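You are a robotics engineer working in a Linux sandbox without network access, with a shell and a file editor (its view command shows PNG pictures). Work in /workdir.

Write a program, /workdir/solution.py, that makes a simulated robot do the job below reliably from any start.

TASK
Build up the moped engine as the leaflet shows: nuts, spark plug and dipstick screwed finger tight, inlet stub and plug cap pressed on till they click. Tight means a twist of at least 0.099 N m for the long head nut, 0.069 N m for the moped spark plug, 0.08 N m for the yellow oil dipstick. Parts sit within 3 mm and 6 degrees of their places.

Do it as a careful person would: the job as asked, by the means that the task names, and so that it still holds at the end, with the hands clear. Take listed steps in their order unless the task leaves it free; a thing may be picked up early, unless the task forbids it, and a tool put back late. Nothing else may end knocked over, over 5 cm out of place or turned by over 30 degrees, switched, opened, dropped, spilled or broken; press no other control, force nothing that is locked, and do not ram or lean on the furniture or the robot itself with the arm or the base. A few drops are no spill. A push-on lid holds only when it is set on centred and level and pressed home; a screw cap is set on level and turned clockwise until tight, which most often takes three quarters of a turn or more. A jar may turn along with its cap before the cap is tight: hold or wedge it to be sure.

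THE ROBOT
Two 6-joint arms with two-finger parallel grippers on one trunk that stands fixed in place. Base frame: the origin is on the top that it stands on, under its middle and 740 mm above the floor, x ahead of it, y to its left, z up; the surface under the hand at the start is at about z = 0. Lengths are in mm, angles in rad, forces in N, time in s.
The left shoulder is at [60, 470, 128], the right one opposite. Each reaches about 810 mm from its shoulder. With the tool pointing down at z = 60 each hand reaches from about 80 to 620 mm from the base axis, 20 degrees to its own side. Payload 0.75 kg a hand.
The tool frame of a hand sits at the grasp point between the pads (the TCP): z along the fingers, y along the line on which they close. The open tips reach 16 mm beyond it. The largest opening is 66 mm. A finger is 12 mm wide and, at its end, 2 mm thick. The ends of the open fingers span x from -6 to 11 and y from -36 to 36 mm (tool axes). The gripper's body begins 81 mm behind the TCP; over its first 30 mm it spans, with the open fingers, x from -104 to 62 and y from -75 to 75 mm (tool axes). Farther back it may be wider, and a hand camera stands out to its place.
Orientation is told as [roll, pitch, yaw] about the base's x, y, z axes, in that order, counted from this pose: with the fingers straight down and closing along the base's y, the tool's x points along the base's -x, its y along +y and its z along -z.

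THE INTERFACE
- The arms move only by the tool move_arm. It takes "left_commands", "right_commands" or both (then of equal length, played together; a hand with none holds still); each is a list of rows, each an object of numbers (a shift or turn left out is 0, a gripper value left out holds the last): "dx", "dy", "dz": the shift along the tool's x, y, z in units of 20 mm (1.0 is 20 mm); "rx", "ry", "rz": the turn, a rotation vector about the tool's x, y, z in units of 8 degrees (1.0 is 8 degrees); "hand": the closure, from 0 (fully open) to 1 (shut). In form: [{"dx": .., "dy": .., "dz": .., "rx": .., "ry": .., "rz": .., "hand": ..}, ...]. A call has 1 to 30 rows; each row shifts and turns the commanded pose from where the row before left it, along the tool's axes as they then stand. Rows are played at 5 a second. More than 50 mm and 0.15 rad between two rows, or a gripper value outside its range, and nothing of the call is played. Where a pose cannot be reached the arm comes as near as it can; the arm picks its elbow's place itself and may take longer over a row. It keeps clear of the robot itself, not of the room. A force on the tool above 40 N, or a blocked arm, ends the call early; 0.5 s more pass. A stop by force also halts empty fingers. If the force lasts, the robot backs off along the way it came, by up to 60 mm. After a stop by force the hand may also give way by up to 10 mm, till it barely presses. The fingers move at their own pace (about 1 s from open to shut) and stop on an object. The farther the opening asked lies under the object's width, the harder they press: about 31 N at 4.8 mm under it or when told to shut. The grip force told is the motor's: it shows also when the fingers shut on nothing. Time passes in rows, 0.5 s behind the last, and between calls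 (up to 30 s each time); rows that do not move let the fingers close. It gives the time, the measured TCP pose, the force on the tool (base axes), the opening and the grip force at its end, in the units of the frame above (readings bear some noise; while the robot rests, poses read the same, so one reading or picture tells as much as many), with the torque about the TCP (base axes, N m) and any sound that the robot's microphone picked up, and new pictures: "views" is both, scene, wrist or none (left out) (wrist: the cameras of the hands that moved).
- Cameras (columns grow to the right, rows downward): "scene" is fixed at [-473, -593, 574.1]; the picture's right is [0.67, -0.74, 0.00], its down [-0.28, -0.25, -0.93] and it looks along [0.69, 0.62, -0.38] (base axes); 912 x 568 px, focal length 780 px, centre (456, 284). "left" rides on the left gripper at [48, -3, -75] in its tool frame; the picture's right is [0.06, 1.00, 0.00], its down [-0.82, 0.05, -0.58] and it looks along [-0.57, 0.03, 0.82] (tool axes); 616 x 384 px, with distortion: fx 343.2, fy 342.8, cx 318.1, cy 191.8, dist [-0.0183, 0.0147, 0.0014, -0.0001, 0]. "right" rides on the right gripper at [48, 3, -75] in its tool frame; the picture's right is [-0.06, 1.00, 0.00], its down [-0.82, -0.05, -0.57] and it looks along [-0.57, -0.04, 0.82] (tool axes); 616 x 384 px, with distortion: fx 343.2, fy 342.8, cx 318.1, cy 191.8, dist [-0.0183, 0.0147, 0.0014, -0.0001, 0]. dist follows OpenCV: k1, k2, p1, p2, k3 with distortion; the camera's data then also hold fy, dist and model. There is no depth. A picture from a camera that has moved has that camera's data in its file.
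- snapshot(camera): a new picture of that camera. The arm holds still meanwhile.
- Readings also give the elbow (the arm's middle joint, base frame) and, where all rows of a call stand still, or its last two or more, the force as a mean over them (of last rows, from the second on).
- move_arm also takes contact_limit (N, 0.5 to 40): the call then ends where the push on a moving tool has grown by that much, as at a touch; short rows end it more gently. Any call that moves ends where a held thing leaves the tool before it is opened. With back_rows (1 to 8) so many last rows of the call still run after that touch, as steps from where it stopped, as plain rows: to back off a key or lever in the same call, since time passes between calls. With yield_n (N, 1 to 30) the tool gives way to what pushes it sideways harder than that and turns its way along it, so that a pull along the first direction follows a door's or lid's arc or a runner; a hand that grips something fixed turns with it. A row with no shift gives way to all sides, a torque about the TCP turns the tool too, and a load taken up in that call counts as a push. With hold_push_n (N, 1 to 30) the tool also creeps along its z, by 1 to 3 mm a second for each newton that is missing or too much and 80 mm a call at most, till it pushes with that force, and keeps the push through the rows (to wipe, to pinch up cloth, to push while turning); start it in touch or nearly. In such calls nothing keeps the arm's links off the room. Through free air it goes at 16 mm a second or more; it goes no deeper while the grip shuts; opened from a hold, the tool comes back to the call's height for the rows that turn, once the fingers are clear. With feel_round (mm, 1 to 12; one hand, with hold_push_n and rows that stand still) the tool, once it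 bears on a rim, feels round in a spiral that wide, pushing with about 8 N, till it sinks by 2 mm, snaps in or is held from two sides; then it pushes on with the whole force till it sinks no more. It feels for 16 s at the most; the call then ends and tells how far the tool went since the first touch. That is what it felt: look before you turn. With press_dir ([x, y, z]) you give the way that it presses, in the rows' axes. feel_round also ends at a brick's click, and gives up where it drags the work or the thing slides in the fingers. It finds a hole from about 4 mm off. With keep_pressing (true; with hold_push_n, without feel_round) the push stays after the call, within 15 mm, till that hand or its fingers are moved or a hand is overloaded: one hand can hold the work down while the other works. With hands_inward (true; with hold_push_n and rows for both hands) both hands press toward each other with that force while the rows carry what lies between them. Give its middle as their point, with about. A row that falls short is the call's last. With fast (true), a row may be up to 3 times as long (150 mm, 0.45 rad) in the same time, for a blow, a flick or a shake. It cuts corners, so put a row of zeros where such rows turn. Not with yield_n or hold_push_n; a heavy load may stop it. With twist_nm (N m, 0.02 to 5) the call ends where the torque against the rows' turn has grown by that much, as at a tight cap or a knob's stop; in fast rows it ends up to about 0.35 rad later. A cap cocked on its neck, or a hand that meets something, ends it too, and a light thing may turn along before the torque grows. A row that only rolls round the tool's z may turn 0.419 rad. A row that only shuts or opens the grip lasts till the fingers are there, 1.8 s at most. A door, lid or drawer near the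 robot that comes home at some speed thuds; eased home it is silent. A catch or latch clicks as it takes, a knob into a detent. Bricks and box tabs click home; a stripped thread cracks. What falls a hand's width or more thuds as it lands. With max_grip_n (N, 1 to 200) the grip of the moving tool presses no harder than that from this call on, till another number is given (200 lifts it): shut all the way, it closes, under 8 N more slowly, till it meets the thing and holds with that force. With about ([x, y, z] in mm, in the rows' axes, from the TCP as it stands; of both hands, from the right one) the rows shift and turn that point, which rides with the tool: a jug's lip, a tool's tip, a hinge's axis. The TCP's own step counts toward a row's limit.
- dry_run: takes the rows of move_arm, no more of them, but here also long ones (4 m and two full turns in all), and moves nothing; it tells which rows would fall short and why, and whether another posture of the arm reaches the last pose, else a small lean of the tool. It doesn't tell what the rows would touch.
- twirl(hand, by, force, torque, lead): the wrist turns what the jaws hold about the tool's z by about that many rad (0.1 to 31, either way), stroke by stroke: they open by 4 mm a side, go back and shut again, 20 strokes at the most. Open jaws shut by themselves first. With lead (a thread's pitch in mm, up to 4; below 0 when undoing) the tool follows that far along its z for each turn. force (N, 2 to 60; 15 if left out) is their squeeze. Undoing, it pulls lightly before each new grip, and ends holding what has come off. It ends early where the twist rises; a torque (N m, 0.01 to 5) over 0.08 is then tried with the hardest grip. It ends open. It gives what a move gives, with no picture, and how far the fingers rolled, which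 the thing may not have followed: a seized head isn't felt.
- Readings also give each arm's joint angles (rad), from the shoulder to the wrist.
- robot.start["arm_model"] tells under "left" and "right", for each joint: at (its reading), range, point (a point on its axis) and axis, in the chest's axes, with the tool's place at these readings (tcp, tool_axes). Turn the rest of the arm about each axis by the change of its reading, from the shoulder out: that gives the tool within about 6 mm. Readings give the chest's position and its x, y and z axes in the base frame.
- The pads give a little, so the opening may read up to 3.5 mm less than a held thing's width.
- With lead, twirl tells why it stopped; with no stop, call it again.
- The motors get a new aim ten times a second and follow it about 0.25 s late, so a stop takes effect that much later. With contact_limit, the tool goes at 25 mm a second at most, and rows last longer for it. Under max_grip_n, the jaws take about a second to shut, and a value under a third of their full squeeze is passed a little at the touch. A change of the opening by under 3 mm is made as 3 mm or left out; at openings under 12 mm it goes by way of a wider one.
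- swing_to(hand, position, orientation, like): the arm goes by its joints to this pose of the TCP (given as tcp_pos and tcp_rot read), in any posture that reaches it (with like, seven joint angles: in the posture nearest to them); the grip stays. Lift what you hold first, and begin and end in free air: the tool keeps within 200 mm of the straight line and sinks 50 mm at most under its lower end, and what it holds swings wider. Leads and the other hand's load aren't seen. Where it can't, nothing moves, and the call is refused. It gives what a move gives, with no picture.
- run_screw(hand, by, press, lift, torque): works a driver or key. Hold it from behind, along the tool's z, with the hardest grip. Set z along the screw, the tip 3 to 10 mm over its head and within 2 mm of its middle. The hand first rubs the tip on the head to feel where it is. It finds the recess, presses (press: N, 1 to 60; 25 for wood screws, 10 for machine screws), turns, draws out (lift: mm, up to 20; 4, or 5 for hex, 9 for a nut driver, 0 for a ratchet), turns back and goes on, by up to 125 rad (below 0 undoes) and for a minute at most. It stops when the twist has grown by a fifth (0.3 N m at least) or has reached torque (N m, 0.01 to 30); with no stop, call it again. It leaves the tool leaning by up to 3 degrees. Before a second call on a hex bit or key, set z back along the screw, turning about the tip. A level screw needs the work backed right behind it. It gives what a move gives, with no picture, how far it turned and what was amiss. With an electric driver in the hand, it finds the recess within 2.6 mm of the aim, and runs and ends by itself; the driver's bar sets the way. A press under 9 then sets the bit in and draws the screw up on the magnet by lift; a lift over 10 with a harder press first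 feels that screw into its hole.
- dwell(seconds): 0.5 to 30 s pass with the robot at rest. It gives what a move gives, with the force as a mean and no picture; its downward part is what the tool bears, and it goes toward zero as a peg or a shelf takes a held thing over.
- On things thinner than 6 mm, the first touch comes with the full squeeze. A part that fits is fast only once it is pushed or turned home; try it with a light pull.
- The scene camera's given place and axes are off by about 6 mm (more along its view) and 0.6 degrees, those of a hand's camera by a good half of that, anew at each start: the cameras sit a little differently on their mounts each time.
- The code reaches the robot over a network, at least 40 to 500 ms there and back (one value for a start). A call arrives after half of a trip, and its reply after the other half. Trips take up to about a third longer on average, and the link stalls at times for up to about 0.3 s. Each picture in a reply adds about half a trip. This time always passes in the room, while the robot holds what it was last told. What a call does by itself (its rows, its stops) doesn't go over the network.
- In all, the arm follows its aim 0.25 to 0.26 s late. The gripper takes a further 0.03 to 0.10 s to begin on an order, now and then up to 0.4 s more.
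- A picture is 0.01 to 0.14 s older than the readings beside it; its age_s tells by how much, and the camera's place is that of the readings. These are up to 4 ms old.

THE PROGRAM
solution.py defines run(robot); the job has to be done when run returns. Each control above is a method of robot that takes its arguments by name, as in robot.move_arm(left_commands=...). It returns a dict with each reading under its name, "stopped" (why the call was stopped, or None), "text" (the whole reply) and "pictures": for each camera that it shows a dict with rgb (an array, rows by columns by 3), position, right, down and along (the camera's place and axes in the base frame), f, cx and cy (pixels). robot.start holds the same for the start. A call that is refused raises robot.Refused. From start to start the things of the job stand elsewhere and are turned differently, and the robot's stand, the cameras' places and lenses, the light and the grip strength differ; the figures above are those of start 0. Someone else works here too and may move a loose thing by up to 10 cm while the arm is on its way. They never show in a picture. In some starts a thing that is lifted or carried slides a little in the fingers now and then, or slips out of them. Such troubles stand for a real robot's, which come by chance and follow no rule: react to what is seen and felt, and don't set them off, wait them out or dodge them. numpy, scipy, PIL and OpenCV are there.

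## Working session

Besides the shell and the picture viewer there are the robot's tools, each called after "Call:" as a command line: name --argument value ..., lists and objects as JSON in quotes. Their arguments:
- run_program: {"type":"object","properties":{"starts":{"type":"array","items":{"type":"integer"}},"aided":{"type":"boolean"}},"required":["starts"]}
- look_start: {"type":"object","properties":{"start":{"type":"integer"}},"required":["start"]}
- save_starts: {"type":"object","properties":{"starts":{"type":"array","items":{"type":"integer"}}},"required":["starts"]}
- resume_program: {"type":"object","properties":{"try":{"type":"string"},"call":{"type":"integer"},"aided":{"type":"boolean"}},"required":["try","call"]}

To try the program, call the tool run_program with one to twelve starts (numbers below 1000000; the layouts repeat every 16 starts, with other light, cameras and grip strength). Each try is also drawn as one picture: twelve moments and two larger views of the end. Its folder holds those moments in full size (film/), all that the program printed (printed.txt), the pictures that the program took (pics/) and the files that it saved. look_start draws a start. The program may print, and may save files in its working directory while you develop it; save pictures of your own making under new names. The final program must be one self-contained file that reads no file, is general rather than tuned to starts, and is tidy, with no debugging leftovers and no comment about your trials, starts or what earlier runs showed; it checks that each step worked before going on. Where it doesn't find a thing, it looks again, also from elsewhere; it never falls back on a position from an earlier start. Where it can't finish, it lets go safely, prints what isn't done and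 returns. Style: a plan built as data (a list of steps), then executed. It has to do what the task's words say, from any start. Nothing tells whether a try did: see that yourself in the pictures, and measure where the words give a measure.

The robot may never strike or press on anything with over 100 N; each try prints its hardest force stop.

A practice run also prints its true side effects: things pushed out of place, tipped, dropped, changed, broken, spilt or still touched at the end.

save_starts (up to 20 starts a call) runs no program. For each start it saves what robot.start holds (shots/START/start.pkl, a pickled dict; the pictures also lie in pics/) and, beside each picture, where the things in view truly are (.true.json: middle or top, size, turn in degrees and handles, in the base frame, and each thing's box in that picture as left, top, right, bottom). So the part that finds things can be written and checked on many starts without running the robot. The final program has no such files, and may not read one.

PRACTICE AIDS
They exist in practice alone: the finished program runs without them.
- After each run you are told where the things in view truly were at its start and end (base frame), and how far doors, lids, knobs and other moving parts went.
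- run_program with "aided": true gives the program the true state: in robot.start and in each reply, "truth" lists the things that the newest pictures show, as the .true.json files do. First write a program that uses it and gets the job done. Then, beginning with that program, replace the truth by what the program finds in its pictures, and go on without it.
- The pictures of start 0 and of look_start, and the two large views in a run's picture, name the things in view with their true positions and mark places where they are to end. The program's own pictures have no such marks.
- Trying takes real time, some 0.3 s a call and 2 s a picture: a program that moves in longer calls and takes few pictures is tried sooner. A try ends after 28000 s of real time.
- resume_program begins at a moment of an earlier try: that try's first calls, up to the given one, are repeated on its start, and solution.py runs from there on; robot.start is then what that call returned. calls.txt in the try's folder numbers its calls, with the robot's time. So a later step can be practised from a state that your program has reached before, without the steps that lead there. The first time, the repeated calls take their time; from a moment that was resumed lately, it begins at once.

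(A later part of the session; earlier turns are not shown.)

```bash
cd /workdir && cat src/20_view.py src/15_shape.py && cat rec.py exp/full.py
```

```text
# ---------------------------------------------------------------- pictures

@lru_cache(maxsize=64)
def fingers(width):
    """Both fingers' blades and knuckles in the tool frame."""
    blade = [(-2, 0, 16.3), (8.8, 0, 16.3), (-2, 1.5, 16.3), (8.8, 1.5, 16.3),
             (-19, 3.5, -40), (21, 3.5, -40), (-19, 23, -40), (21, 23, -40)]
    knuckle = [(x, y, z) for z, xs, ys in ((-39, (-19, 21), (3.5, 23)), (-48, (-25, 28), (4, 25.5)), (-58, (-27, 30), (4, 27)),
                                           (-76, (-19, 20), (5, 28))) for x in xs for y in ys]
    return [(np.array(part) + (0, width / 2, 0)) * (1, s, 1) for s in (1, -1) for part in (blade, knuckle)]


@lru_cache(maxsize=64)
def finger_shape(width):
    return Shape([], bulk=fingers(width))


@lru_cache(maxsize=8)
def slopes(view):
    """The picture's Lab gradient: three channels along the rows, three down the columns."""
    lab = cv2.cvtColor(view.rgb.astype(np.float32) / 255, cv2.COLOR_RGB2Lab)
    smooth = cv2.GaussianBlur(lab, (0, 0), 0.6) * np.float32([1, 1.5, 1.5])
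    return [cv2.Scharr(smooth, cv2.CV_32F, *d, scale=1 / 32) for d in ((1, 0), (0, 1))]


def sample(image, uv):
    flat = np.asarray(uv, np.float32).reshape(-1, 1, 2)
    pieces = [cv2.remap(image, flat[i:i + 30000], None, cv2.INTER_LINEAR) for i in range(0, len(flat), 30000)]
    return np.concatenate(pieces or [np.zeros(0)]).reshape(uv.shape[:-1] + image.shape[2:])


class View:
    """A picture of a hand's camera, freed of distortion, with the arm's state when it was taken."""

    def __init__(self, arm, picture):
        self.arm, self.q, self.width = arm, arm.q.copy(), round(arm.width * 2) / 2
        self.K = np.array([[picture["f"], 0, picture["cx"]], [0, picture["fy"], picture["cy"]], [0, 0, 1]])
        self.f = picture["f"]
        self.rgb = cv2.undistort(picture["rgb"], self.K, np.asarray(picture["dist"], float))
        self.size = np.array(self.rgb.shape[1::-1])
        self.place()

    def place(self):
        """Works out where the camera was, and which pixels the fingers leave free."""
        self.tool = self.arm.tool_for(self.q)
        self.T = self.tool @ self.arm.mount
        self.eye = self.T[:3, 3]
        self.load = [(self.arm.load.kind.shape, self.tool @ self.arm.held, 1.5)] if self.arm.load else []
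        free = np.zeros(self.rgb.shape[:2], np.uint8)
        free[3:-3, 3:-3] = 1
        for part in fingers(self.width):
            outline = cv2.convexHull(self.project(apply(self.tool, part)).round().astype(np.int32))
            cv2.fillConvexPoly(free, outline, 0)
        self.free = cv2.erode(free, np.ones((7, 7), np.uint8))

    def in_hand(self):
        """This view in the tool's frame, for looking at the load."""
        view = copy(self)
        view.tool, view.T, view.eye, view.load = np.eye(4), self.arm.mount, self.arm.mount[:3, 3], []
        return view

    def project(self, points):
        p = (np.asarray(points, float) - self.eye) @ self.T[:3, :3] @ self.K.T
        return p[..., :2] / np.maximum(p[..., 2:], 5.0)

    def depth(self, points):
        return (np.asarray(points, float) - self.eye) @ self.T[:3, 2]

    def rays(self, uv):
        uv = np.asarray(uv, float)
        return unit(np.concatenate([uv, np.ones_like(uv[..., :1])], -1) @ inv(self.K).T @ self.T[:3, :3].T)

    def on_level(self, uv, z):
        d = self.rays(uv)
        return self.eye + d * (z - self.eye[2]) / np.minimum(d[..., 2:], -1e-3)

    def shows(self, points, screens=()):
        """Which points are in the picture and hidden neither by the fingers or their load nor by screens.

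        A screen is a shape with its pose, and maybe a margin round it.
        """
        uv = self.project(points)
        shown = (uv > 4).all(1) & (uv < self.size - 5).all(1) & (self.depth(points) > 20)
        if not shown.any():
            return shown
        middle = points[shown].mean(0)
        size, sight = norm(points[shown] - middle, axis=1).max(), unit(middle - self.eye)
        for shape, T, margin in [(finger_shape(self.width), self.tool, 0.8), *self.load, *((*s, -0.25)[:3] for s in screens)]:
            offset = apply(T, shape.middle) - self.eye
            if offset @ offset - (offset @ sight) ** 2 < (size + shape.radius) ** 2:
                back = inv(T)
                shown[shown] = ~shape.hides(apply(back, points[shown]), apply(back, self.eye), margin)
        return shown

    def contrast(self, uv, across):
        """How sharply the colour changes at these pixels in these directions."""
        gx, gy = slopes(self)
        return norm(sample(gx, uv) * across[..., :1] + sample(gy, uv) * across[..., 1:], axis=-1)


# ------------------------------------------------------- fitting to pictures

class Edges:
    """The edge points of a shape at pose T that one view should show."""

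    def __init__(self, shape, T, view, screens=()):
        i = shape.outline(apply(inv(T), view.eye))
        i = i[view.shows(apply(T, shape.points[i]), screens)]
        self.view, self.local, self.along, self.length = view, shape.points[i], shape.along[i], shape.length[i]
        self.move(T)

    def move(self, T):
        view = self.view
        self.points = apply(T, self.local)
        self.uv = view.project(self.points)
        run = (view.project(self.points + 0.1 * self.along @ T[:3, :3].T) - self.uv) * 10
        self.pixels = np.minimum(norm(run, axis=1) * self.length, 4.0)
        self.across = unit(run)[:, ::-1] * (1, -1)

    def profile(self, offsets):
        """Contrast at these distances across each point."""
        uv = self.uv[:, None] + self.across[:, None] * offsets[:, None]
        return self.view.contrast(uv, self.across[:, None])

    def search(self, reach):
        """How far across each point the likeliest true edge lies, and how much to trust that."""
        offsets = np.linspace(-1, 1, 21) * (2 * reach + 1)
        g = self.profile(offsets)
        peak = (g[:, 1:-1] >= g[:, :-2]) & (g[:, 1:-1] > g[:, 2:])
        merit = peak * g[:, 1:-1] ** 2 / (g[:, 1:-1] ** 2 + 2.5) * np.exp(-0.5 * (offsets[1:-1] / (reach + 0.5)) ** 2)
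        k, rows = merit.argmax(1) + 1, np.arange(len(g))
        before, top, after = g[rows, k - 1], g[rows, k], g[rows, k + 1]
        fine = np.clip(0.5 * (after - before) / np.maximum(2 * top - before - after, 1e-6), -0.5, 0.5)
        return offsets[k] + fine * (offsets[1] - offsets[0]), merit.any(1) * top ** 2 / (top ** 2 + 2.5)

    def jacobian(self, T):
        """Pixels across each point for each unit of nudge to T."""
        view, z = self.view, self.view.depth(self.points)[:, None]
        tilt = ((self.uv - view.K[:2, 2]) * self.across).sum(1, keepdims=True)
        g = np.c_[self.across * np.diag(view.K)[:2], -tilt] / z @ view.T[:3, :3].T
        return np.c_[g, np.cross(self.points - T[:3, 3], g)]


def fit(shape, T, views, spread, reach=4.0, screens=(), axes=np.eye(3), pivot=None):
    """The pose near T at which the shape's edges lie on those of the views.

    spread tells how far the pose may differ from T, along and about axes through the shape's point pivot.
    Also gives the share of the edges that was found, and their length in pixels.
    """
    pivot = pose(shape.middle if pivot is None else pivot)
    start, turn_both = T @ pivot, np.kron(np.eye(2), axes)
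    prior = turn_both @ np.diag(np.asarray(spread, float) ** -2) @ turn_both.T
    while True:
        seen = [e for e in (Edges(shape, T, view, screens) for view in views) if len(e.uv)]
        for _ in range(3):
            H, b = prior.copy(), -prior @ gap(start, T @ pivot)
            for e in seen:
                d, trust = e.search(reach)
                J = e.jacobian(T @ pivot)
                w = e.pixels * trust / (1 + (d / reach) ** 2) ** 2 / (8 * reach ** 2)
                H += J.T @ (J * w[:, None])
                b += J.T @ (d * w)
            T = nudge(T @ pivot, np.linalg.solve(H, b)) @ inv(pivot)
            for e in seen:
                e.move(T)
        if reach <= 0.8:
            break
        reach = max(0.8, reach / 1.7)
    found = total = 0.0
    for e in seen:
        d, trust = e.search(1.0)
        found += (e.pixels * trust * np.exp(-0.5 * (d / 0.9) ** 2)).sum()
        total += e.pixels.sum()
    return T, found / (total + 30), total


# ------------------------------------------------------------------ shapes

def circle(r, z, x=0.0, y=0.0, n=32):
    a = np.arange(n) * 2 * np.pi / n
    return np.c_[x + r * np.cos(a), y + r * np.sin(a), np.full(n, float(z))]


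def rod(r, low, high, x=0.0, y=0.0, n=32):
    return np.r_[circle(r, low, x, y, n), circle(r, high, x, y, n)]


def oblong(half_x, half_y, z, x=0.0, y=0.0, corner=0.0):
    """The outline of a level rectangle with rounded corners."""
    arc = np.linspace(0, np.pi / 2, 6 if corner else 1)
    return np.array([(x + sx * (half_x - corner) + corner * np.cos(a + k * np.pi / 2),
                      y + sy * (half_y - corner) + corner * np.sin(a + k * np.pi / 2), z)
                     for k, (sx, sy) in enumerate(((1, 1), (-1, 1), (-1, -1), (1, -1))) for a in arc])


def block(half_x, half_y, low, high, x=0.0, y=0.0, corner=0.0):
    return np.r_[oblong(half_x, half_y, low, x, y, corner), oblong(half_x, half_y, high, x, y, corner)]


def skin(solid, spacing):
    """Points all over the surface of a convex solid."""
    points = []
    for corners in solid[ConvexHull(solid).simplices]:
        a, b, c = np.roll(corners, -norm(np.roll(corners, 1, 0) - np.roll(corners, 2, 0), axis=1).argmin(), 0)
        s, t = (np.linspace(0, 1, int(1.3 * norm(side) / spacing) + 2) for side in (b - a, c - b))
        points.append((a + s[:, None, None] * (b - a + t[:, None] * (c - b))).reshape(-1, 3))
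    points = np.concatenate([solid] + points)
    return points[np.unique((points // spacing).astype(int) @ (1, 4096, 4096 ** 2), return_index=True)[1]]


class Shape:
    """Convex solids, given by their corners, and closed lines on them (counter-clockwise from outside).

    bulk are solids that hide things and stand in the way, but whose edges are not looked for.
    """

    def __init__(self, solids, lines=(), bulk=(), spacing=1.0):
        self.solids = [*solids, *bulk]
        self.corners = np.concatenate(self.solids)
        self.middle = (self.corners.min(0) + self.corners.max(0)) / 2
        self.radius = norm(self.corners - self.middle, axis=1).max()
        self.centres = np.array([(solid.min(0) + solid.max(0)) / 2 for solid in self.solids])
        self.radii = np.array([norm(solid - centre, axis=1).max() for solid, centre in zip(self.solids, self.centres)])
        self.faces, edges = [], [np.zeros((0, 4, 3))]
        for k, points in enumerate(self.solids):
            hull = ConvexHull(points)
            self.faces.append(np.unique(hull.equations.round(5), axis=0))
            for c in range(3 * (k < len(solids))):
                ends, other = points[np.delete(hull.simplices, c, 1)], hull.neighbors[:, c]
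                n1, n2 = hull.equations[:, :3], hull.equations[other, :3]
                real = (other > np.arange(len(other))) & ((n1 * n2).sum(1) < 0.9999)
                edges.append(np.stack([ends[:, 0], ends[:, 1], n1, n2], 1)[real])
        for line in lines:
            ahead = np.roll(line, -1, 0)
            normal = np.broadcast_to(unit(np.cross(line, ahead).sum(0)), line.shape)
            edges.append(np.stack([line, ahead, normal, normal], 1))
        a, b, n1, n2 = np.concatenate(edges).transpose(1, 0, 2)
        count = np.ceil(norm(b - a, axis=1) / spacing).astype(int)
        i = np.repeat(np.arange(len(a)), count)
        t = (np.arange(len(i)) - (np.cumsum(count) - count)[i] + 0.5) / count[i]
        self.points, self.along = a[i] + (b - a)[i] * t[:, None], unit(b - a)[i]
        self.length = (norm(b - a, axis=1) / count)[i]
        self.normals = np.stack([n1, n2], 1)[i]
        bend = (n1 * n2).sum(1)[i]
        self.sharp = (bend < 0.8) | (bend > 0.99999)

    def hides(self, points, eye, margin=-0.25):
        """Which points, in the shape's frame, lie behind or within its solids as seen from eye."""
        hidden = np.zeros(len(points), bool)
        way, offsets = eye - points, eye - self.centres
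        squares, along = np.einsum("ni,ni->n", way, way)[:, None], way @ offsets.T
        t = np.clip(along / squares, 0, 1)
        passes = (offsets ** 2).sum(1) + t * (t * squares - 2 * along) < (self.radii + margin + 1) ** 2
        for k in np.flatnonzero(passes.any(0)):
            near, faces = np.flatnonzero(passes[:, k] & ~hidden), self.faces[k]
            outside, rate = faces[:, :3] @ points[near].T + (faces[:, 3:] - margin), faces[:, :3] @ way[near].T
            cross = -outside / np.where(np.abs(rate) < 1e-9, 1e-9, rate)
            enter = np.where(rate <= -1e-9, cross, 0).max(0, initial=0)
            hidden[near] = enter < np.where(rate > -1e-9, cross, 1).min(0, initial=1)
        return hidden

    def outline(self, eye):
        """Indices of the edge points that show from eye."""
        facing = np.einsum("nij,nj->ni", self.normals, eye - self.points) > 0
        i = np.flatnonzero(facing.any(1) & (self.sharp | ~facing.all(1)))
        return i[~self.hides(self.points[i], eye)]

    def around(self, point, radius):
        """This shape with only the edges near a point."""
        shape, near = copy(self), norm(self.points - point, axis=1) < radius
        for name in ("points", "along", "length", "normals", "sharp"):
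            setattr(shape, name, getattr(self, name)[near])
        return shape

    @cached_property
    def cloud(self):
        return np.concatenate([skin(solid, np.clip(np.ptp(solid, axis=0).max() / 60, 1.5, 5)) for solid in self.solids])


# ---- development only
import pickle, time, traceback, os, sys
np.set_printoptions(suppress=True,linewidth=200,precision=2)
class Rec:
    def __init__(s,robot,n=0):
        s.r=robot; s.start=robot.start; s.Refused=robot.Refused; s.last=robot.start; s.n=n; s.f=open('log.txt','w'); s.small=open('log.pkl','wb')
    def __getattr__(s,name):
        def f(**kw):
            s.n+=1
            r=getattr(s.r,name)(**kw); s.last=r
            if name!='dry_run': pickle.dump((s.n,name,kw,{k:v for k,v in r.items() if k!='pictures'}),s.small); s.small.flush()
            if name=='dry_run':
                if 'short' in r['text']: print('  # dry',s.n,r['text'][:200],file=s.f,flush=True)
                return r
            if name=='snapshot': print(s.n,name,kw,file=s.f,flush=True); return r
            std=('clock','left_','right_','chest','left joints','right joints')
            extra=[l for l in r['text'].split('\n') if l.strip() and not l.startswith(std)]
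            h='left' if 'left_commands' in kw or kw.get('hand')=='left' or kw.get('camera')=='left' else 'right'
            opts={k:v for k,v in kw.items() if not k.endswith('commands') and k not in('position','orientation')}
            print(s.n,r['clock'],name,h,len(kw.get(h+'_commands',())),opts,r[h+'_tcp_pos'],r[h+'_ft_force'],r[h+'_wrist_torque'],r[h+'_gripper_width'],r[h+'_gripper_force'],r['stopped'] or '',*extra,file=s.f,flush=True)
            return r
        return f
REC=None
def note(*a):
    if REC: print('  #',*a,file=REC.f,flush=True)
def shared():
    d={'K'+k.name:k for k in globals().values() if isinstance(k,Kind)}
    for k,h in HOLDS.items():
        for i,w in enumerate([h.top,*h.waists]): d[f'W{k.name}{i}']=w
    d.update({'S'+k.name:k.shape for k in list(d.values()) if isinstance(k,Kind)})
    d.update({f'P{i}':p for i,p in enumerate(PLAN)})
    d['robot']=REC
    return d
def dump(obj,path):
    ids={id(v):k for k,v in shared().items() if v is not None}
    class P(pickle.Pickler):
        def persistent_id(s,o): return ids.get(id(o))
        def reducer_override(s,o):
            if isinstance(o,type) and o.__module__==Arm.__module__ and o.__name__ in globals(): return eval,("__import__('builtins')._G['%s']"%o.__name__,)
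            return NotImplemented
    with open(path,'wb') as f: P(f).dump(obj)
def undump(path):
    import builtins; builtins._G=globals(); d=shared()
    class U(pickle.Unpickler):
        def persistent_load(s,k): return d.get(k)
    return U(open(path,'rb')).load()
def checkpoint(bench,tag):
    os.makedirs('ck',exist_ok=True); dump(bench,f'ck/{REC.n}.pkl'); note('checkpoint',REC.n,tag)
    with open('ck/list.txt','a') as f: print(REC.n,tag,file=f)
def overlay(view,items,centre,half,size=240,text=''):
    uv=view.project(centre); sc=size/2/max(half*view.f/max(view.depth(centre),20),25)
    M=np.array([[sc,0,size/2-sc*uv[0]],[0,sc,size/2-sc*uv[1]]]); im=(255*(cv2.warpAffine(view.rgb,M,(size,size),flags=cv2.INTER_CUBIC)/255.)**.7).astype(np.uint8)
    for shape,T,screens,col in items:
        for p in Edges(shape,T,view,screens).uv[::2]@M[:,:2].T+M[:,2]: cv2.circle(im,(int(p[0]*16),int(p[1]*16)),6,col,-1,cv2.LINE_AA,4)
    im=im[::-1,::-1].copy(); cv2.putText(im,text,(2,12),0,.42,(0,255,0)); return im
_fit,_find,_busy,_count=fit,find,[0],[0]
def shot(shape,T,views,screens,text,extra=None):
    os.makedirs('dbg',exist_ok=True); _count[0]+=1
    pts=apply(T,shape.points); c=(pts.min(0)+pts.max(0))/2; half=np.ptp(shape.points,axis=0).max()*0.62+6
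    ims=[overlay(v,[(shape,T,screens,(255,0,255))],c,half,text=f'{REC.n} {text}' if i==0 else '') for i,v in enumerate(views[-3:])]
    if ims: cv2.imwrite(f'dbg/{REC.n:04d}_{_count[0]:03d}.jpg',np.hstack(ims)[:,:,::-1])
    if extra and os.path.exists('/workdir/KEEP'): dump(extra,f'dbg/{REC.n:04d}_{_count[0]:03d}.pkl')
def fit(shape,T,views,spread,reach=4.0,screens=(),axes=np.eye(3),pivot=None):
    r=_fit(shape,T,views,spread,reach,screens,axes,pivot)
    who=sys._getframe(1).f_code.co_name
    if REC and not _busy[0] and who not in('find_leaflet','<genexpr>','<listcomp>','__init__'):
        p=pose(shape.middle if pivot is None else pivot); d=gap(T@p,r[0]@p)
        note('fit',who,'moved',d[:3].round(1),(d[3:]/DEG).round(1),f'q{r[1]:.2f} n{r[2]:.0f}'); shot(shape,r[0],views,screens,f'{who} {r[1]:.2f}',(shape,T,views,spread,reach,screens,axes,pivot))
    return r
def find(*a,**k):
    _busy[0]+=1
    try: return _find(*a,**k)
    finally: _busy[0]-=1
if 'refit_held' in globals():
    _refit_held=refit_held
    def refit_held(arm,*a,**k):
        before=arm.held; _busy[0]+=1
        try: q=_refit_held(arm,*a,**k)
        finally: _busy[0]-=1
        p=pose(arm.grip.at); d=gap(before@p,arm.held@p); e=gap(inv(arm.grip.T)@p,arm.held@p); v=arm.view.in_hand()
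        note('held moved',d[:3].round(1),(d[3:]/DEG).round(1),'off plan',e[:3].round(1),(e[3:]/DEG).round(1),f'q{q:.2f}'); shot(arm.load.kind.shape,arm.held,[v],(),f'held {q:.2f}',(arm.load.kind.shape,before,[v]))
        return q
    _witness=witness; _differs=differs; _seen=[]
    def differs(arm,held,*a):
        if sys._getframe(1).f_code.co_name=='witness': L=sys._getframe(1).f_locals; _seen.append((held,L['merit'],L['tool'],L['views'],L['screens'],arm.held))
        return _differs(arm,held,*a)
    def witness(b,arm):
        g0=arm.grasped; _busy[0]+=1; _seen.clear()
        try: _witness(b,arm)
        finally: _busy[0]-=1
        if not _seen: note('witness NOTHING'); return
        held,q,tool,got,scr,before=_seen[0]
        p=pose(arm.grip.at); e=gap(inv(arm.grip.T)@p,held@p); d=gap(before@p,held@p)
        note('witness',[int(norm(v.eye-arm.load.middle)) for v in got],'sees',d[:3].round(1),(d[3:]/DEG).round(1),'off plan',e[:3].round(1),(e[3:]/DEG).round(1),f'q{q:.2f}','ADOPTED'*(arm.grasped is not g0))
        shot(arm.load.kind.shape,tool@held,got,scr,f'witness {q:.2f}',(arm.load.kind.shape,tool@before,got,scr))
def wrapfn(name,after):
    f=globals()[name]
    def g(*a,**k):
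        try: r=f(*a,**k)
        except Trouble as e:
            note(name,'TROUBLE',e); raise
        after(r,*a,**k); return r
    globals()[name]=g
def _where(arm,seat): return apply(inv(seat),arm.load.T[:3,3]).round(1)
if 'sits' in globals():
    wrapfn('bring',lambda r,b,step,part: checkpoint(b,'brought '+step.kind.name))
    wrapfn('enter',lambda r,b,arm,step,seat: note('entered',_where(arm,seat)-Z*step.entry))
    def _sat(r,b,step,part):
        seat=part.seat if part.seat is not None else b.engine.T@step.seat
        note('sits',r,apply(inv(seat),part.T[:3,3]).round(1),part.lost)
    wrapfn('sits',_sat)
    _max_fit=[]
    def _done(r,b,step): print(f'{step.kind.name.split()[-1]}@{REC.n}',end=' '); checkpoint(b,'mounted '+step.kind.name)
    wrapfn('carry_out',_done)
    _sight=Bench.sight
    def sight(b,part,views,radius=None,floors=()):
        before=part.middle; r=_sight(b,part,views,radius,floors)
        note('sight',part.kind.name,len(views),radius,r,before.round(),'->',part.middle.round(1),'axis',part.T[:3,2].round(2))
        if views: shot(part.kind.shape,part.T,best_views(part.middle,views,())[::-1] or views,screens_of(b.others(part)),f'sight {r}')
        return r
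    Bench.sight=sight
    _inspect=Bench.inspect
    def inspect(b,arm,thing,*a,**k):
        b.last_views=v=_inspect(b,arm,thing,*a,**k); return v
    Bench.inspect=inspect
    wrapfn('sits',lambda r,b,step,part: shot(part.kind.shape,part.T,b.last_views,screens_of(b.others(part)),f'sits {r}'))
    _pick_for=pick_for
    def pick_for(b,part,final,shapes=()):
        t=time.time(); p=_pick_for(b,part,final,shapes)
        note('pick',part.kind.name,part.middle.round(),p and (round(p[0],1),p[1].hand,'z',p[2].waist.z,'d',p[2].depth,'open',p[3],'tilt',round(angle_between((p[4]@p[2].T)[:3,2],-Z)/DEG)),f'{time.time()-t:.1f}s'); return p
    _print=print
    def print(*a,**k):
        if REC and 'file' not in k and a and str(a[0]).startswith('Trouble'): note(*a); a=(f'[{REC.n}]',*a)
        _print(*a,**k)
def begin(robot,make):
    """the bench, fresh or from the checkpoint named in /workdir/RESUME"""
    global REC
    if robot.start['clock']>0.5:
        path=open('/workdir/RESUME').read().strip(); REC=Rec(robot,int(os.path.basename(path)[:-4])); bench=undump(path)
        for t in bench.things:
            for k,v in (('lost',False),('seat',None),('picked',t.T),('fitter',None),('guided',False),('misses',[]),('fast',False)): t.__dict__.setdefault(k,v)
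        for a in bench.arms.values():
            a.read(robot.start); a.__dict__.setdefault('heard',''); a.__dict__.setdefault('span',a.width)
        return bench,True
    REC=Rec(robot); return make(REC),False

def run(robot):
    b,resumed=begin(robot,Bench)
    try:
        if not resumed:
            b.survey(); checkpoint(b,'survey')
            for step in {step.kind: step for step in reversed(PLAN[1:]) if step.kind.small}.values(): make_room(b,step)
            checkpoint(b,'room')
        done=sum(t.mounted for t in b.things)-1
        for step in PLAN[done:]: carry_out(b,step)
        print('ALL DONE')
    except Trouble as e: print('GAVE UP',e)
    except Exception: traceback.print_exc(file=sys.stdout); return
    for arm in b.arms.values(): succeeds(stand_down,b,arm)
```

```bash
cd /workdir && cat src/10_geom.py src/40_calib.py; cp -r src src_bak_ctx12; ls runs | tail -30; cat dv.py an31.py lg.py | head -120
```

```text
from copy import copy
from functools import cached_property, lru_cache
from itertools import islice, product

import cv2
import numpy as np
from scipy.sparse import coo_matrix
from scipy.sparse.csgraph import connected_components
from scipy.spatial import ConvexHull
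from scipy.spatial.transform import Rotation

cv2.setNumThreads(1)

# ---------------------------------------------------------------- geometry
# Poses are 4 x 4 matrices; lengths are in mm and angles in rad.

DEG = np.pi / 180
X, Y, Z = np.eye(3)
norm = np.linalg.norm
inv = np.linalg.inv


def unit(v):
    return np.asarray(v, float) / (norm(v, axis=-1, keepdims=True) + 1e-12)


def exp(w):
    return cv2.Rodrigues(np.asarray(w, float))[0]


def log(R):
    return Rotation.from_matrix(R).as_rotvec()


def pose(p=(0, 0, 0), R=None):
    T = np.eye(4)
    T[:3, 3] = p
    if R is not None:
        T[:3, :3] = R
    return T


def shift(x=0.0, y=0.0, z=0.0):
    return pose((x, y, z))


def turn(axis, angle):
    return pose(R=exp(unit(axis) * angle))


def apply(T, points):
    return np.asarray(points, float) @ T[:3, :3].T + T[:3, 3]


def gap(A, B):
    """Shift and rotation vector, in base axes, that take pose A to pose B."""
    return np.r_[B[:3, 3] - A[:3, 3], log(B[:3, :3] @ A[:3, :3].T)]


def nudge(T, d):
    """The inverse of gap: T shifted by d[:3] and turned about its origin by d[3:]."""
    return pose(T[:3, 3] + d[:3], exp(d[3:]) @ T[:3, :3])


def frame(p, z, x):
    """The pose at p with this z axis and its x axis as near to x as can be."""
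    z = unit(z)
    x = unit(x - np.dot(x, z) * z)
    return pose(p, np.c_[x, np.cross(z, x), z])


def heading(angle):
    return np.array([np.cos(angle), np.sin(angle), 0.0])


def wrap(angle, period=2 * np.pi):
    return (angle + period / 2) % period - period / 2


def yaw_of(T):
    return np.arctan2(T[1, 0], T[0, 0])


def angle_between(a, b):
    return np.arccos(np.clip(np.dot(unit(a), unit(b)), -1, 1))


def skew(v):
    o = np.zeros(len(v))
    return np.stack([o, -v[:, 2], v[:, 1], v[:, 2], o, -v[:, 0], -v[:, 1], v[:, 0], o], 1).reshape(-1, 3, 3)


DOWN = pose(R=np.diag([-1.0, 1.0, -1.0]))


def tool_at(p, yaw=0.0, pitch=0.0):
    """Fingers down; the camera looks toward the heading yaw, and more steeply down with pitch."""
    return pose(p) @ turn(Z, yaw) @ turn(Y, pitch) @ DOWN


# -------------------------------------------------------------- kinematics
# Six joints: waist, shoulder, elbow, forearm roll, wrist pitch, wrist roll.

SIDE = {"left": 1, "right": -1}
SHOULDER = {hand: np.array([60.0, 470.0 * s, 128.0]) for hand, s in SIDE.items()}
UPPER_ARM, FOREARM, HAND = np.array([59.55, 0.0, 300.0]), 300.0, 199.8
JOINT_LOW = np.array([-2.9, -1.6, 0.42, -2.6, 0.35, -2.95])
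JOINT_HIGH = np.array([2.9, 1.18, 2.9, 2.6, 2.15, 2.95])
STIFFNESS = np.array([43.0, 265.0, 227.0, 10.4, 37.0, 10.4])


def chain(hand, q):
    """The tool's pose, and each joint's axis and a point on it."""
    R1 = exp(Z * q[0]) @ exp(Y * q[1])
    R2 = R1 @ exp(Y * q[2])
    R3 = R2 @ exp(Z * q[3])
    R4 = R3 @ exp(Y * q[4]) @ exp(Z * q[5])
    elbow = SHOULDER[hand] + R1 @ UPPER_ARM
    wrist = elbow + R2[:, 2] * FOREARM
    axes = np.array([Z, R1[:, 1], R2[:, 1], R2[:, 2], R3[:, 1], R4[:, 2]])
    points = np.array([SHOULDER[hand], SHOULDER[hand], elbow, elbow, wrist, wrist])
    return pose(wrist + R4[:, 2] * HAND, R4), axes, points


def forward(hand, q):
    return chain(hand, q)[0]


def jacobian(hand, q):
    T, axes, points = chain(hand, q)
    return np.c_[np.cross(axes, T[:3, 3] - points), axes].T


def inverse(hand, T):
    """Joint angles for T with the elbow up and the wrist bent down, or None if it is too far."""
    w = T[:3, 3] - T[:3, 2] * HAND - SHOULDER[hand]
    a, b, d = norm(UPPER_ARM), FOREARM, norm(w)
    if not abs(a - b) + 1 < d < a + b:
        return None
    upper = np.arctan2(np.hypot(w[0], w[1]), w[2]) - np.arccos((a * a + d * d - b * b) / (2 * a * d))
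    lean = np.arctan2(UPPER_ARM[0], UPPER_ARM[2])
    q0, q1 = np.arctan2(w[1], w[0]), upper - lean
    q2 = np.pi - np.arccos((a * a + b * b - d * d) / (2 * a * b)) + lean
    W = (exp(Z * q0) @ exp(Y * (q1 + q2))).T @ T[:3, :3]
    return np.array([q0, q1, q2, np.arctan2(W[1, 2], W[0, 2]), np.arccos(np.clip(W[2, 2], -1, 1)),
                     np.arctan2(W[2, 1], -W[2, 0])])


# ------------------------------------------------------------- calibration

def matched_points(views):
    """Points that several views show: for each sighting its view, its point and its direction."""
    sift = cv2.SIFT_create(1200, contrastThreshold=0.015, enable_precise_upscale=True)
    spots, marks = [], []
    for view in views:
        keys, d = sift.detectAndCompute(cv2.cvtColor(view.rgb, cv2.COLOR_RGB2GRAY), view.free)
        spots.append((np.array([k.pt for k in keys]) - view.K[:2, 2]) / np.diag(view.K)[:2])
        marks.append(np.sqrt(d / d.sum(1, keepdims=True)))
    first = np.cumsum([0] + [len(s) for s in spots])
    links = []
    for i in range(len(views)):
        for j in range(i):
            likeness = marks[i] @ marks[j].T
            a, b = np.arange(len(likeness)), likeness.argmax(1)
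            second, best = np.partition(likeness, -2, axis=1)[:, -2:].T
            good = (1 - best < 0.68 * (1 - second)) & (likeness.argmax(0)[b] == a)
            a, b = a[good], b[good]
            if len(a) < 15:
                continue
            agree = cv2.findEssentialMat(spots[i][a], spots[j][b], np.eye(3), cv2.USAC_MAGSAC, 0.999, 1 / views[i].f)[1]
            if agree is not None and agree.sum() >= 15:
                links.append(np.c_[first[i] + a, first[j] + b][agree.ravel() > 0])
    a, b = np.concatenate(links).T
    label = connected_components(coo_matrix((np.ones(len(a)), (a, b)), shape=(first[-1],) * 2), directed=False)[1]
    seen_in = np.repeat(np.arange(len(views)), np.diff(first))
    _, pair, count = np.unique(label * len(views) + seen_in, return_inverse=True, return_counts=True)
    keep = count[pair] == 1
    keep &= np.bincount(label[keep], minlength=len(label))[label] >= 2
    return seen_in[keep], np.unique(label[keep], return_inverse=True)[1], np.concatenate(spots)[keep]


def calibrate(arms, views):
    """Finds each arm's joint offsets and the true seats of its camera and base, so that all views agree."""
    seen_in, point, spot = matched_points(views)
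    n, f = point.max() + 1, views[0].f
    spread = np.tile([0.05] * 6 + [2.5] * 3 + [0.005] * 3 + [1.0] * 3 + [0.004] * 3, 2)
    size = len(spread)
    x = np.zeros(size)

    def seats(arm, x):
        offsets, mount, base = x.reshape(2, 3, 6)[int(arm.hand == "right")]
        return offsets, nudge(arm.told_mount, mount), nudge(pose(SHOULDER[arm.hand]), base) @ pose(-SHOULDER[arm.hand])

    def camera(view, x):
        offsets, mount, base = seats(view.arm, x)
        return base @ forward(view.arm.hand, view.q + offsets) @ mount

    def per_point(values):
        total = np.zeros((n,) + values.shape[1:])
        np.add.at(total, point, values)
        return total

    for round_, scale in enumerate((25, 15, 8, 4, 2, 1.2, 0.8, 0.6, 0.6, 0.6, 0.6, 0.6)):
        T = np.array([camera(view, x) for view in views])
        A = np.array([[gap(t, camera(view, x + d)) / 1e-5 for d in np.eye(size) * 1e-5] for view, t in zip(views, T)])
        eye, R = T[seen_in, :3, 3], T[seen_in, :3, :3]
        if round_ < 5:
            ray = unit(np.einsum("nij,nj->ni", R, np.c_[spot, np.ones(len(spot))]))
            across = np.eye(3) * 1.0001 - ray[:, :, None] * ray[:, None, :]
            points = np.linalg.solve(per_point(across), per_point(across @ (eye + 400 * ray)[:, :, None]))[:, :, 0]
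        arm_to_point = points[point] - eye
        local = np.einsum("nji,nj->ni", R, arm_to_point)
        z = np.maximum(local[:, 2:], 20)
        error = f * (spot - local[:, :2] / z)
        root = np.sqrt((local[:, 2] > 60) / (1 + (norm(error, axis=1) / scale) ** 2)) / max(0.4, scale / 2)
        J = np.concatenate([np.broadcast_to(np.eye(2), (len(z), 2, 2)), -(local[:, :2] / z)[:, :, None]], 2)
        Jp = (J * (f * root[:, None] / z)[:, :, None]) @ R.transpose(0, 2, 1)
        Jx = np.concatenate([-Jp, Jp @ skew(arm_to_point)], 2) @ A.transpose(0, 2, 1)[seen_in]
        r = (error * root[:, None])[:, :, None]
        Jpt, flat = Jp.transpose(0, 2, 1), Jx.reshape(-1, size)
        V, W, g = inv(per_point(Jpt @ Jp) + 1e-5 * np.eye(3)), per_point(Jpt @ Jx), per_point(Jpt @ r)
        VW = (V @ W).reshape(-1, size)
        S = flat.T @ flat - W.reshape(-1, size).T @ VW + np.diag(spread ** -2.0)
        step = np.linalg.solve(S, flat.T @ r.ravel() - VW.T @ g.ravel() - x / spread ** 2)
        x += step
        points += (V @ g)[:, :, 0] - (VW @ step).reshape(n, 3)
    for arm in arms.values():
        arm.offsets, arm.mount, arm.base = seats(arm, x)
    for view in views:
        view.place()
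    fits = norm(error, axis=1) < 1
    return {hand: sum(fits[seen_in == i].sum() for i, v in enumerate(views) if v.arm.hand == hand) for hand in arms}
033_start1
033_start2
033_start3
033_start4
033_start5
033_start6
033_start7
034_start7
035_start10
035_start11
035_start12
035_start13
035_start14
035_start15
035_start8
035_start9
036_start13
036_start14
036_start15
036_start6
036_start7
036_start8
037_start0
037_start10
037_start12
037_start13
037_start14
037_start15
037_start8
037_start9
"""offline: lib + rec helpers in one namespace"""
exec(open('/workdir/lib.py').read()+open('/workdir/rec.py').read())
from dv import *
import json,glob,sys
from PIL import Image
def views_of(run,ck,last):
    run='runs/'+run; b=undump(f'{run}/ck/{ck}.pkl')
    f=open(run+'/log.pkl','rb'); V={}; files=[p for p in sorted(glob.glob(run+'/pics/*.json'),key=lambda p:int(os.path.basename(p).split('_')[0])) if '/000_' not in p]
    for a in b.arms.values(): a.load=None
    while True:
        try: n,name,kw,r=pickle.load(f)
        except EOFError: break
        if n>last: break
        if name!='snapshot':
            for a in b.arms.values(): a.read(r)
        for h,a in b.arms.items():
            if kw.get('camera')==h or kw.get('views')=='wrist' and h+'_commands' in kw:
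                p=files.pop(0); assert h in p
                pic=json.load(open(p)); pic['rgb']=np.array(Image.open(p[:-4]+'png').convert('RGB'))
                a.q=joints_near(h,camera_pose(pic)@inv(a.told_mount),a.q); v=V[n]=View(a,pic); v.n=n; v.age=pic.get('age_s')
    return b,V
if __name__=='__main__':
    b,V=views_of('032_start1',64,100)
    T=b.engine.T@PLAN[1].seat
    ims=[]
    for n in (54,55,99,100):
        v=V[n]; print(n,v.age,v.tool[:3,3])
        im=(255*(v.rgb/255.)**.7).astype(np.uint8)
        for sh,U in [(ENGINE.shape,b.engine.T),(REED.shape,b.engine.T@PLAN[0].seat)]+[(STUB.shape,T)]*(n>60):
            for p in Edges(sh,U,v).uv: cv2.circle(im,(int(p[0]*16),int(p[1]*16)),8,(255,0,255),-1,cv2.LINE_AA,4)
        ims.append(im[::-1,::-1])
    cv2.imwrite('/tmp/m.png',np.vstack([np.hstack(ims[:2]),np.hstack(ims[2:])])[:,:,::-1])
"""lg.py RUN FROM TO [n]: compact log lines (n: notes only)"""
import sys,glob,re
run=sorted(glob.glob(f'/workdir/runs/{sys.argv[1]}*'))[-1]; a,b=int(sys.argv[2]),int(sys.argv[3]); n=0
for l in open(run+'/log.txt'):
    l=l.rstrip()
    if l[:1].isdigit(): n=int(l.split()[0])
    if '# dry' in l: n=int(l.split()[2]); continue
    if not a<=n<=b or 'checkpoint' in l or 'look_for' in l or 'best_fit' in l: continue
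    shown=globals().get('shown',0)+1
    if shown>70: break
    if l[:1].isdigit():
        if len(sys.argv)>4 and 'stopped' not in l and 'heard' not in l: continue
        l=re.sub(r'stops so far: \d+, the hardest at \d+ N','',l); l=re.sub(r'^(\d+) [\d.]+ move_arm ',r'\1 ',l)
        l=l.replace("{'views': 'none'}",'').replace("{'views': 'wrist'}",'V').replace("{'views': 'none', 'max_grip_n': ",'G').replace("{'views': 'none', 'twist_nm': ",'T').replace('left','L').replace('right','R').replace(', ',' ')
        l=re.sub(r'\(the readings.*','',l); l=re.sub(r'(\d\.\d\d\d)\d+',r'\1',l)
    else: l=(f'{n}' if len(sys.argv)>4 else '')+re.sub(r'\[ +','[',re.sub(r' +',' ',l.replace('np.float64','')))
    print(l[:170])
```

```bash
cd /workdir && for r in runs/03[3-7]_*; do n=$(grep -c "slipped out" $r/printed.txt); s=$(grep -o "the [a-z ]* slipped out" $r/printed.txt | awk '{printf "%s ", $(NF-2)}'); d=$(grep -o "@" $r/printed.txt | wc -l); echo "$r steps=$d slips=$n $s"; done; grep "# dry" runs/037_start0/log.txt | tail -14 | cut -c1-230; tail -5 runs/037_start0/printed.txt | cut -c1-200
```

```text
runs/033_start0 steps=10 slips=1 dipstick 
runs/033_start1 steps=17 slips=0 
runs/033_start2 steps=17 slips=0 
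runs/033_start3 steps=5 slips=1 gasket 
runs/033_start4 steps=17 slips=0 
runs/033_start5 steps=17 slips=0 
runs/033_start6 steps=17 slips=0 
runs/033_start7 steps=14 slips=0 
runs/034_start7 steps=0 slips=0 
runs/035_start10 steps=2 slips=0 
runs/035_start11 steps=17 slips=0 
runs/035_start12 steps=0 slips=0 
runs/035_start13 steps=3 slips=0 
runs/035_start14 steps=3 slips=0 
runs/035_start15 steps=3 slips=0 
runs/035_start8 steps=3 slips=1 gasket 
runs/035_start9 steps=0 slips=0 
runs/036_start13 steps=0 slips=1 gasket 
runs/036_start14 steps=0 slips=0 
runs/036_start15 steps=0 slips=0 
runs/036_start6 steps=0 slips=0 
runs/036_start7 steps=0 slips=0 
runs/036_start8 steps=0 slips=1 gasket 
runs/037_start0 steps=1 slips=0 
runs/037_start10 steps=0 slips=1 block 
runs/037_start12 steps=0 slips=0 
runs/037_start13 steps=5 slips=3 block dipstick gasket 
runs/037_start14 steps=0 slips=0 
runs/037_start15 steps=8 slips=1 washer 
runs/037_start8 steps=17 slips=0 
runs/037_start9 steps=12 slips=0 
  # dry 278 right hand would fall short: row 2, 6, 7, 8, 9, 10, 11, 12, 13, 14, 15 (row 2: the arm would meet the other arm; short by 3.0 mm and 0.0 rad; another posture of the arm reaches the last pose)
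  # dry 279 right hand would fall short: row 2, 6, 7, 8, 9, 10, 11, 12, 13, 14, 15 (row 2: the arm would meet the other arm; short by 3.0 mm and 0.0 rad; another posture of the arm reaches the last pose)
  # dry 280 right hand would fall short: row 2, 6, 7, 8, 9, 10, 11, 12, 13, 14, 15 (row 2: the arm would meet the other arm; short by 3.0 mm and 0.0 rad; another posture of the arm reaches the last pose)
  # dry 281 right hand would fall short: row 2, 6, 7, 8, 9, 10, 11, 12, 13, 14, 15 (row 2: the arm would meet the other arm; short by 3.0 mm and 0.0 rad; another posture of the arm reaches the last pose)
  # dry 282 right hand would fall short: row 2, 6, 7, 8, 9, 10, 11, 12, 13, 14, 15 (row 2: the arm would meet the other arm; short by 3.0 mm and 0.0 rad; another posture of the arm reaches the last pose)
  # dry 283 right hand would fall short: row 2, 6, 7, 8, 9, 10, 11, 12, 13, 14, 15 (row 2: the arm would meet the other arm; short by 3.0 mm and 0.0 rad; another posture of the arm reaches the last pose)
  # dry 284 right hand would fall short: row 2, 6, 7, 8, 9, 10, 11, 12, 13, 14, 15 (row 2: the arm would meet the other arm; short by 3.0 mm and 0.0 rad; another posture of the arm reaches the last pose)
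  # dry 285 right hand would fall short: row 2, 6, 7, 8, 9, 10, 11, 12, 13, 14, 15 (row 2: the arm would meet the other arm; short by 3.0 mm and 0.0 rad; another posture of the arm reaches the last pose)
  # dry 286 right hand would fall short: row 2, 6, 7, 8, 9, 10, 11, 12, 13, 14, 15 (row 2: the arm would meet the other arm; short by 3.0 mm and 0.0 rad; another posture of the arm reaches the last pose)
  # dry 287 right hand would fall short: row 2, 6, 7, 8, 9, 10, 11, 12, 13, 14, 15 (row 2: the arm would meet the other arm; short by 3.0 mm and 0.0 rad; another posture of the arm reaches the last pose)
  # dry 288 right hand would fall short: row 2, 6, 7, 8, 9, 10, 11, 12, 13, 14, 15 (row 2: the arm would meet the other arm; short by 3.0 mm and 0.0 rad; another posture of the arm reaches the last pose)
  # dry 289 right hand would fall short: row 2, 6, 7, 8, 9, 10, 11, 12, 13, 14, 15 (row 2: the arm would meet the other arm; short by 3.0 mm and 0.0 rad; another posture of the arm reaches the last pose)
  # dry 290 right hand would fall short: row 2, 6, 7, 8, 9, 10, 11, 12, 13, 14, 15 (row 2: the arm would meet the other arm; short by 3.0 mm and 0.0 rad; another posture of the arm reaches the last pose)
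  # dry 291 right hand would fall short: row 2, 6, 7, 8, 9, 10, 11, 12, 13, 14, 15 (row 2: the arm would meet the other arm; short by 3.0 mm and 0.0 rad; another posture of the arm reaches the last pose)
[271] Trouble: the right hand finds no clear way.
[281] Trouble: the right hand finds no clear way.
GAVE UP the inlet stub could not be mounted
[281] Trouble: there is no room to put a part down.
[291] Trouble: the right hand finds no clear way.
```

```bash
cd /workdir && head -12 runs/037_start0/printed.txt | cut -c1-200; grep -n "# dry" runs/037_start0/log.txt | head -24 | cut -c1-250; N=$(grep -m1 -o "^.*\[[0-9]*\] Trouble" runs/037_start0/printed.txt | grep -o "\[[0-9]*\]" | tr -d '[]'); python3 lg.py 037_start0 $((N-30)) $((N+2)) | head -40
```

```text
block@87 [151] Trouble: the right hand finds no clear way.
[161] Trouble: the right hand finds no clear way.
[171] Trouble: the right hand finds no clear way.
[181] Trouble: the right hand finds no clear way.
[191] Trouble: the right hand finds no clear way.
[201] Trouble: the right hand finds no clear way.
[211] Trouble: the right hand finds no clear way.
[221] Trouble: the right hand finds no clear way.
[231] Trouble: the right hand finds no clear way.
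[241] Trouble: the right hand finds no clear way.
[251] Trouble: the right hand finds no clear way.
[261] Trouble: the right hand finds no clear way.
166:  # dry 139 right hand would fall short: row 27, 28, 29, 30 (row 27: the arm would meet the other arm; short by 3.0 mm and 0.0 rad; another posture of the arm reaches the last pose)
168:  # dry 142 right hand would fall short: row 2, 6, 7, 8, 9, 10, 11, 12, 13, 14, 15 (row 2: the arm would meet the other arm; short by 3.0 mm and 0.0 rad; another posture of the arm reaches the last pose)
169:  # dry 143 right hand would fall short: row 2, 6, 7, 8, 9, 10, 11, 12, 13, 14, 15 (row 2: the arm would meet the other arm; short by 3.0 mm and 0.0 rad; another posture of the arm reaches the last pose)
170:  # dry 144 right hand would fall short: row 2, 6, 7, 8, 9, 10, 11, 12, 13, 14, 15 (row 2: the arm would meet the other arm; short by 3.0 mm and 0.0 rad; another posture of the arm reaches the last pose)
171:  # dry 145 right hand would fall short: row 2, 6, 7, 8, 9, 10, 11, 12, 13, 14, 15 (row 2: the arm would meet the other arm; short by 3.0 mm and 0.0 rad; another posture of the arm reaches the last pose)
172:  # dry 146 right hand would fall short: row 2, 6, 7, 8, 9, 10, 11, 12, 13, 14, 15 (row 2: the arm would meet the other arm; short by 3.0 mm and 0.0 rad; another posture of the arm reaches the last pose)
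173:  # dry 147 right hand would fall short: row 2, 6, 7, 8, 9, 10, 11, 12, 13, 14, 15 (row 2: the arm would meet the other arm; short by 3.0 mm and 0.0 rad; another posture of the arm reaches the last pose)
174:  # dry 148 right hand would fall short: row 2, 6, 7, 8, 9, 10, 11, 12, 13, 14, 15 (row 2: the arm would meet the other arm; short by 3.0 mm and 0.0 rad; another posture of the arm reaches the last pose)
175:  # dry 149 right hand would fall short: row 2, 6, 7, 8, 9, 10, 11, 12, 13, 14, 15 (row 2: the arm would meet the other arm; short by 3.0 mm and 0.0 rad; another posture of the arm reaches the last pose)
176:  # dry 150 right hand would fall short: row 2, 6, 7, 8, 9, 10, 11, 12, 13, 14, 15 (row 2: the arm would meet the other arm; short by 3.0 mm and 0.0 rad; another posture of the arm reaches the last pose)
177:  # dry 151 right hand would fall short: row 2, 6, 7, 8, 9, 10, 11, 12, 13, 14, 15 (row 2: the arm would meet the other arm; short by 3.0 mm and 0.0 rad; another posture of the arm reaches the last pose)
180:  # dry 152 right hand would fall short: row 2, 6, 7, 8, 9, 10, 11, 12, 13, 14, 15 (row 2: the arm would meet the other arm; short by 3.0 mm and 0.0 rad; another posture of the arm reaches the last pose)
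181:  # dry 153 right hand would fall short: row 2, 6, 7, 8, 9, 10, 11, 12, 13, 14, 15 (row 2: the arm would meet the other arm; short by 3.0 mm and 0.0 rad; another posture of the arm reaches the last pose)
182:  # dry 154 right hand would fall short: row 2, 6, 7, 8, 9, 10, 11, 12, 13, 14, 15 (row 2: the arm would meet the other arm; short by 3.0 mm and 0.0 rad; another posture of the arm reaches the last pose)
183:  # dry 155 right hand would fall short: row 2, 6, 7, 8, 9, 10, 11, 12, 13, 14, 15 (row 2: the arm would meet the other arm; short by 3.0 mm and 0.0 rad; another posture of the arm reaches the last pose)
184:  # dry 156 right hand would fall short: row 2, 6, 7, 8, 9, 10, 11, 12, 13, 14, 15 (row 2: the arm would meet the other arm; short by 3.0 mm and 0.0 rad; another posture of the arm reaches the last pose)
185:  # dry 157 right hand would fall short: row 2, 6, 7, 8, 9, 10, 11, 12, 13, 14, 15 (row 2: the arm would meet the other arm; short by 3.0 mm and 0.0 rad; another posture of the arm reaches the last pose)
186:  # dry 158 right hand would fall short: row 2, 6, 7, 8, 9, 10, 11, 12, 13, 14, 15 (row 2: the arm would meet the other arm; short by 3.0 mm and 0.0 rad; another posture of the arm reaches the last pose)
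187:  # dry 159 right hand would fall short: row 2, 6, 7, 8, 9, 10, 11, 12, 13, 14, 15 (row 2: the arm would meet the other arm; short by 3.0 mm and 0.0 rad; another posture of the arm reaches the last pose)
188:  # dry 160 right hand would fall short: row 2, 6, 7, 8, 9, 10, 11, 12, 13, 14, 15 (row 2: the arm would meet the other arm; short by 3.0 mm and 0.0 rad; another posture of the arm reaches the last pose)
189:  # dry 161 right hand would fall short: row 2, 6, 7, 8, 9, 10, 11, 12, 13, 14, 15 (row 2: the arm would meet the other arm; short by 3.0 mm and 0.0 rad; another posture of the arm reaches the last pose)
192:  # dry 162 right hand would fall short: row 2, 6, 7, 8, 9, 10, 11, 12, 13, 14, 15 (row 2: the arm would meet the other arm; short by 3.0 mm and 0.0 rad; another posture of the arm reaches the last pose)
193:  # dry 163 right hand would fall short: row 2, 6, 7, 8, 9, 10, 11, 12, 13, 14, 15 (row 2: the arm would meet the other arm; short by 3.0 mm and 0.0 rad; another posture of the arm reaches the last pose)
194:  # dry 164 right hand would fall short: row 2, 6, 7, 8, 9, 10, 11, 12, 13, 14, 15 (row 2: the arm would meet the other arm; short by 3.0 mm and 0.0 rad; another posture of the arm reaches the last pose)
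121 L 2 G200} [161.9 -39.2 93.0] [-2.3 3.2 -0.6] [0.0 -0.03 0.04] 48.3 0.0
123 L 24 V [142.7 -41.0 60.9] [1.1 -6.1 0.0] [0.02 0.04 -0.04] 48.3 0.0
124 L 3  [142.4 -41.7 50.4] [-0.3 0.0 1.4] [0.03 -0.02 0.0] 48.3 0.0
125 L 2  [142.1 -41.1 47.9] [0.7 -0.6 1.3] [0.1 -0.01 -0.04] 48.3 0.2
126 L 3  [142.1 -40.6 31.5] [0.2 1.5 0.2] [-0.02 0.04 0.01] 48.3 0.1
127 L 2 G8} [141.8 -39.5 28.3] [-0.6 1.8 -0.1] [-0.03 0.02 0.0] 31.3 5.4
128 L 7 V [142.4 -38.8 57.5] [0.3 0.1 -1.4] [-0.05 -0.01 0.03] 29.6 5.3
 # held moved [-0.3 0. 0. ] [-0.1 -0.6 0. ] off plan [-1.7 0. -4.3] [-0.1 -1. 0. ] q0.30
130 L 16 V [337.0 83.9 168.1] [-1.6 3.1 -1.7] [-0.06 0.0 -0.01] 29.6 4.8
132 L 18 V [323.2 36.8 172.1] [-2.8 5.4 -1.6] [-0.03 -0.05 0.05] 29.6 5.3
134 L 26 V [254.5 57.6 184.5] [3.3 -3.2 -0.5] [0.01 0.06 -0.03] 29.6 5.3
 # fit line_up moved [0.2 -0.4 -0.8] [-0.1 0.1 -0.2] q0.61 n1436
136 L 13 V [295.8 68.0 146.4] [1.2 -0.8 1.3] [0.03 0.0 0.03] 35.4 9.9
 # held moved [0.4 -0.5 -0.7] [-0.1 0.2 0.2] off plan [-1.3 -0.4 -5. ] [-0.1 -0.8 0.2] q0.48
138 R 19 V [228.6 -36.6 164.7] [-1.2 -2.3 -0.1] [-0.09 0.03 -0.01] 46.1 0.0
141 R 21 V [211.1 71.6 158.1] [-1.3 -4.8 -0.4] [0.01 -0.02 -0.04] 46.1 0.1
 # enter TROUBLE the right hand finds no clear way
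 # Trouble: the right hand finds no clear way.
```

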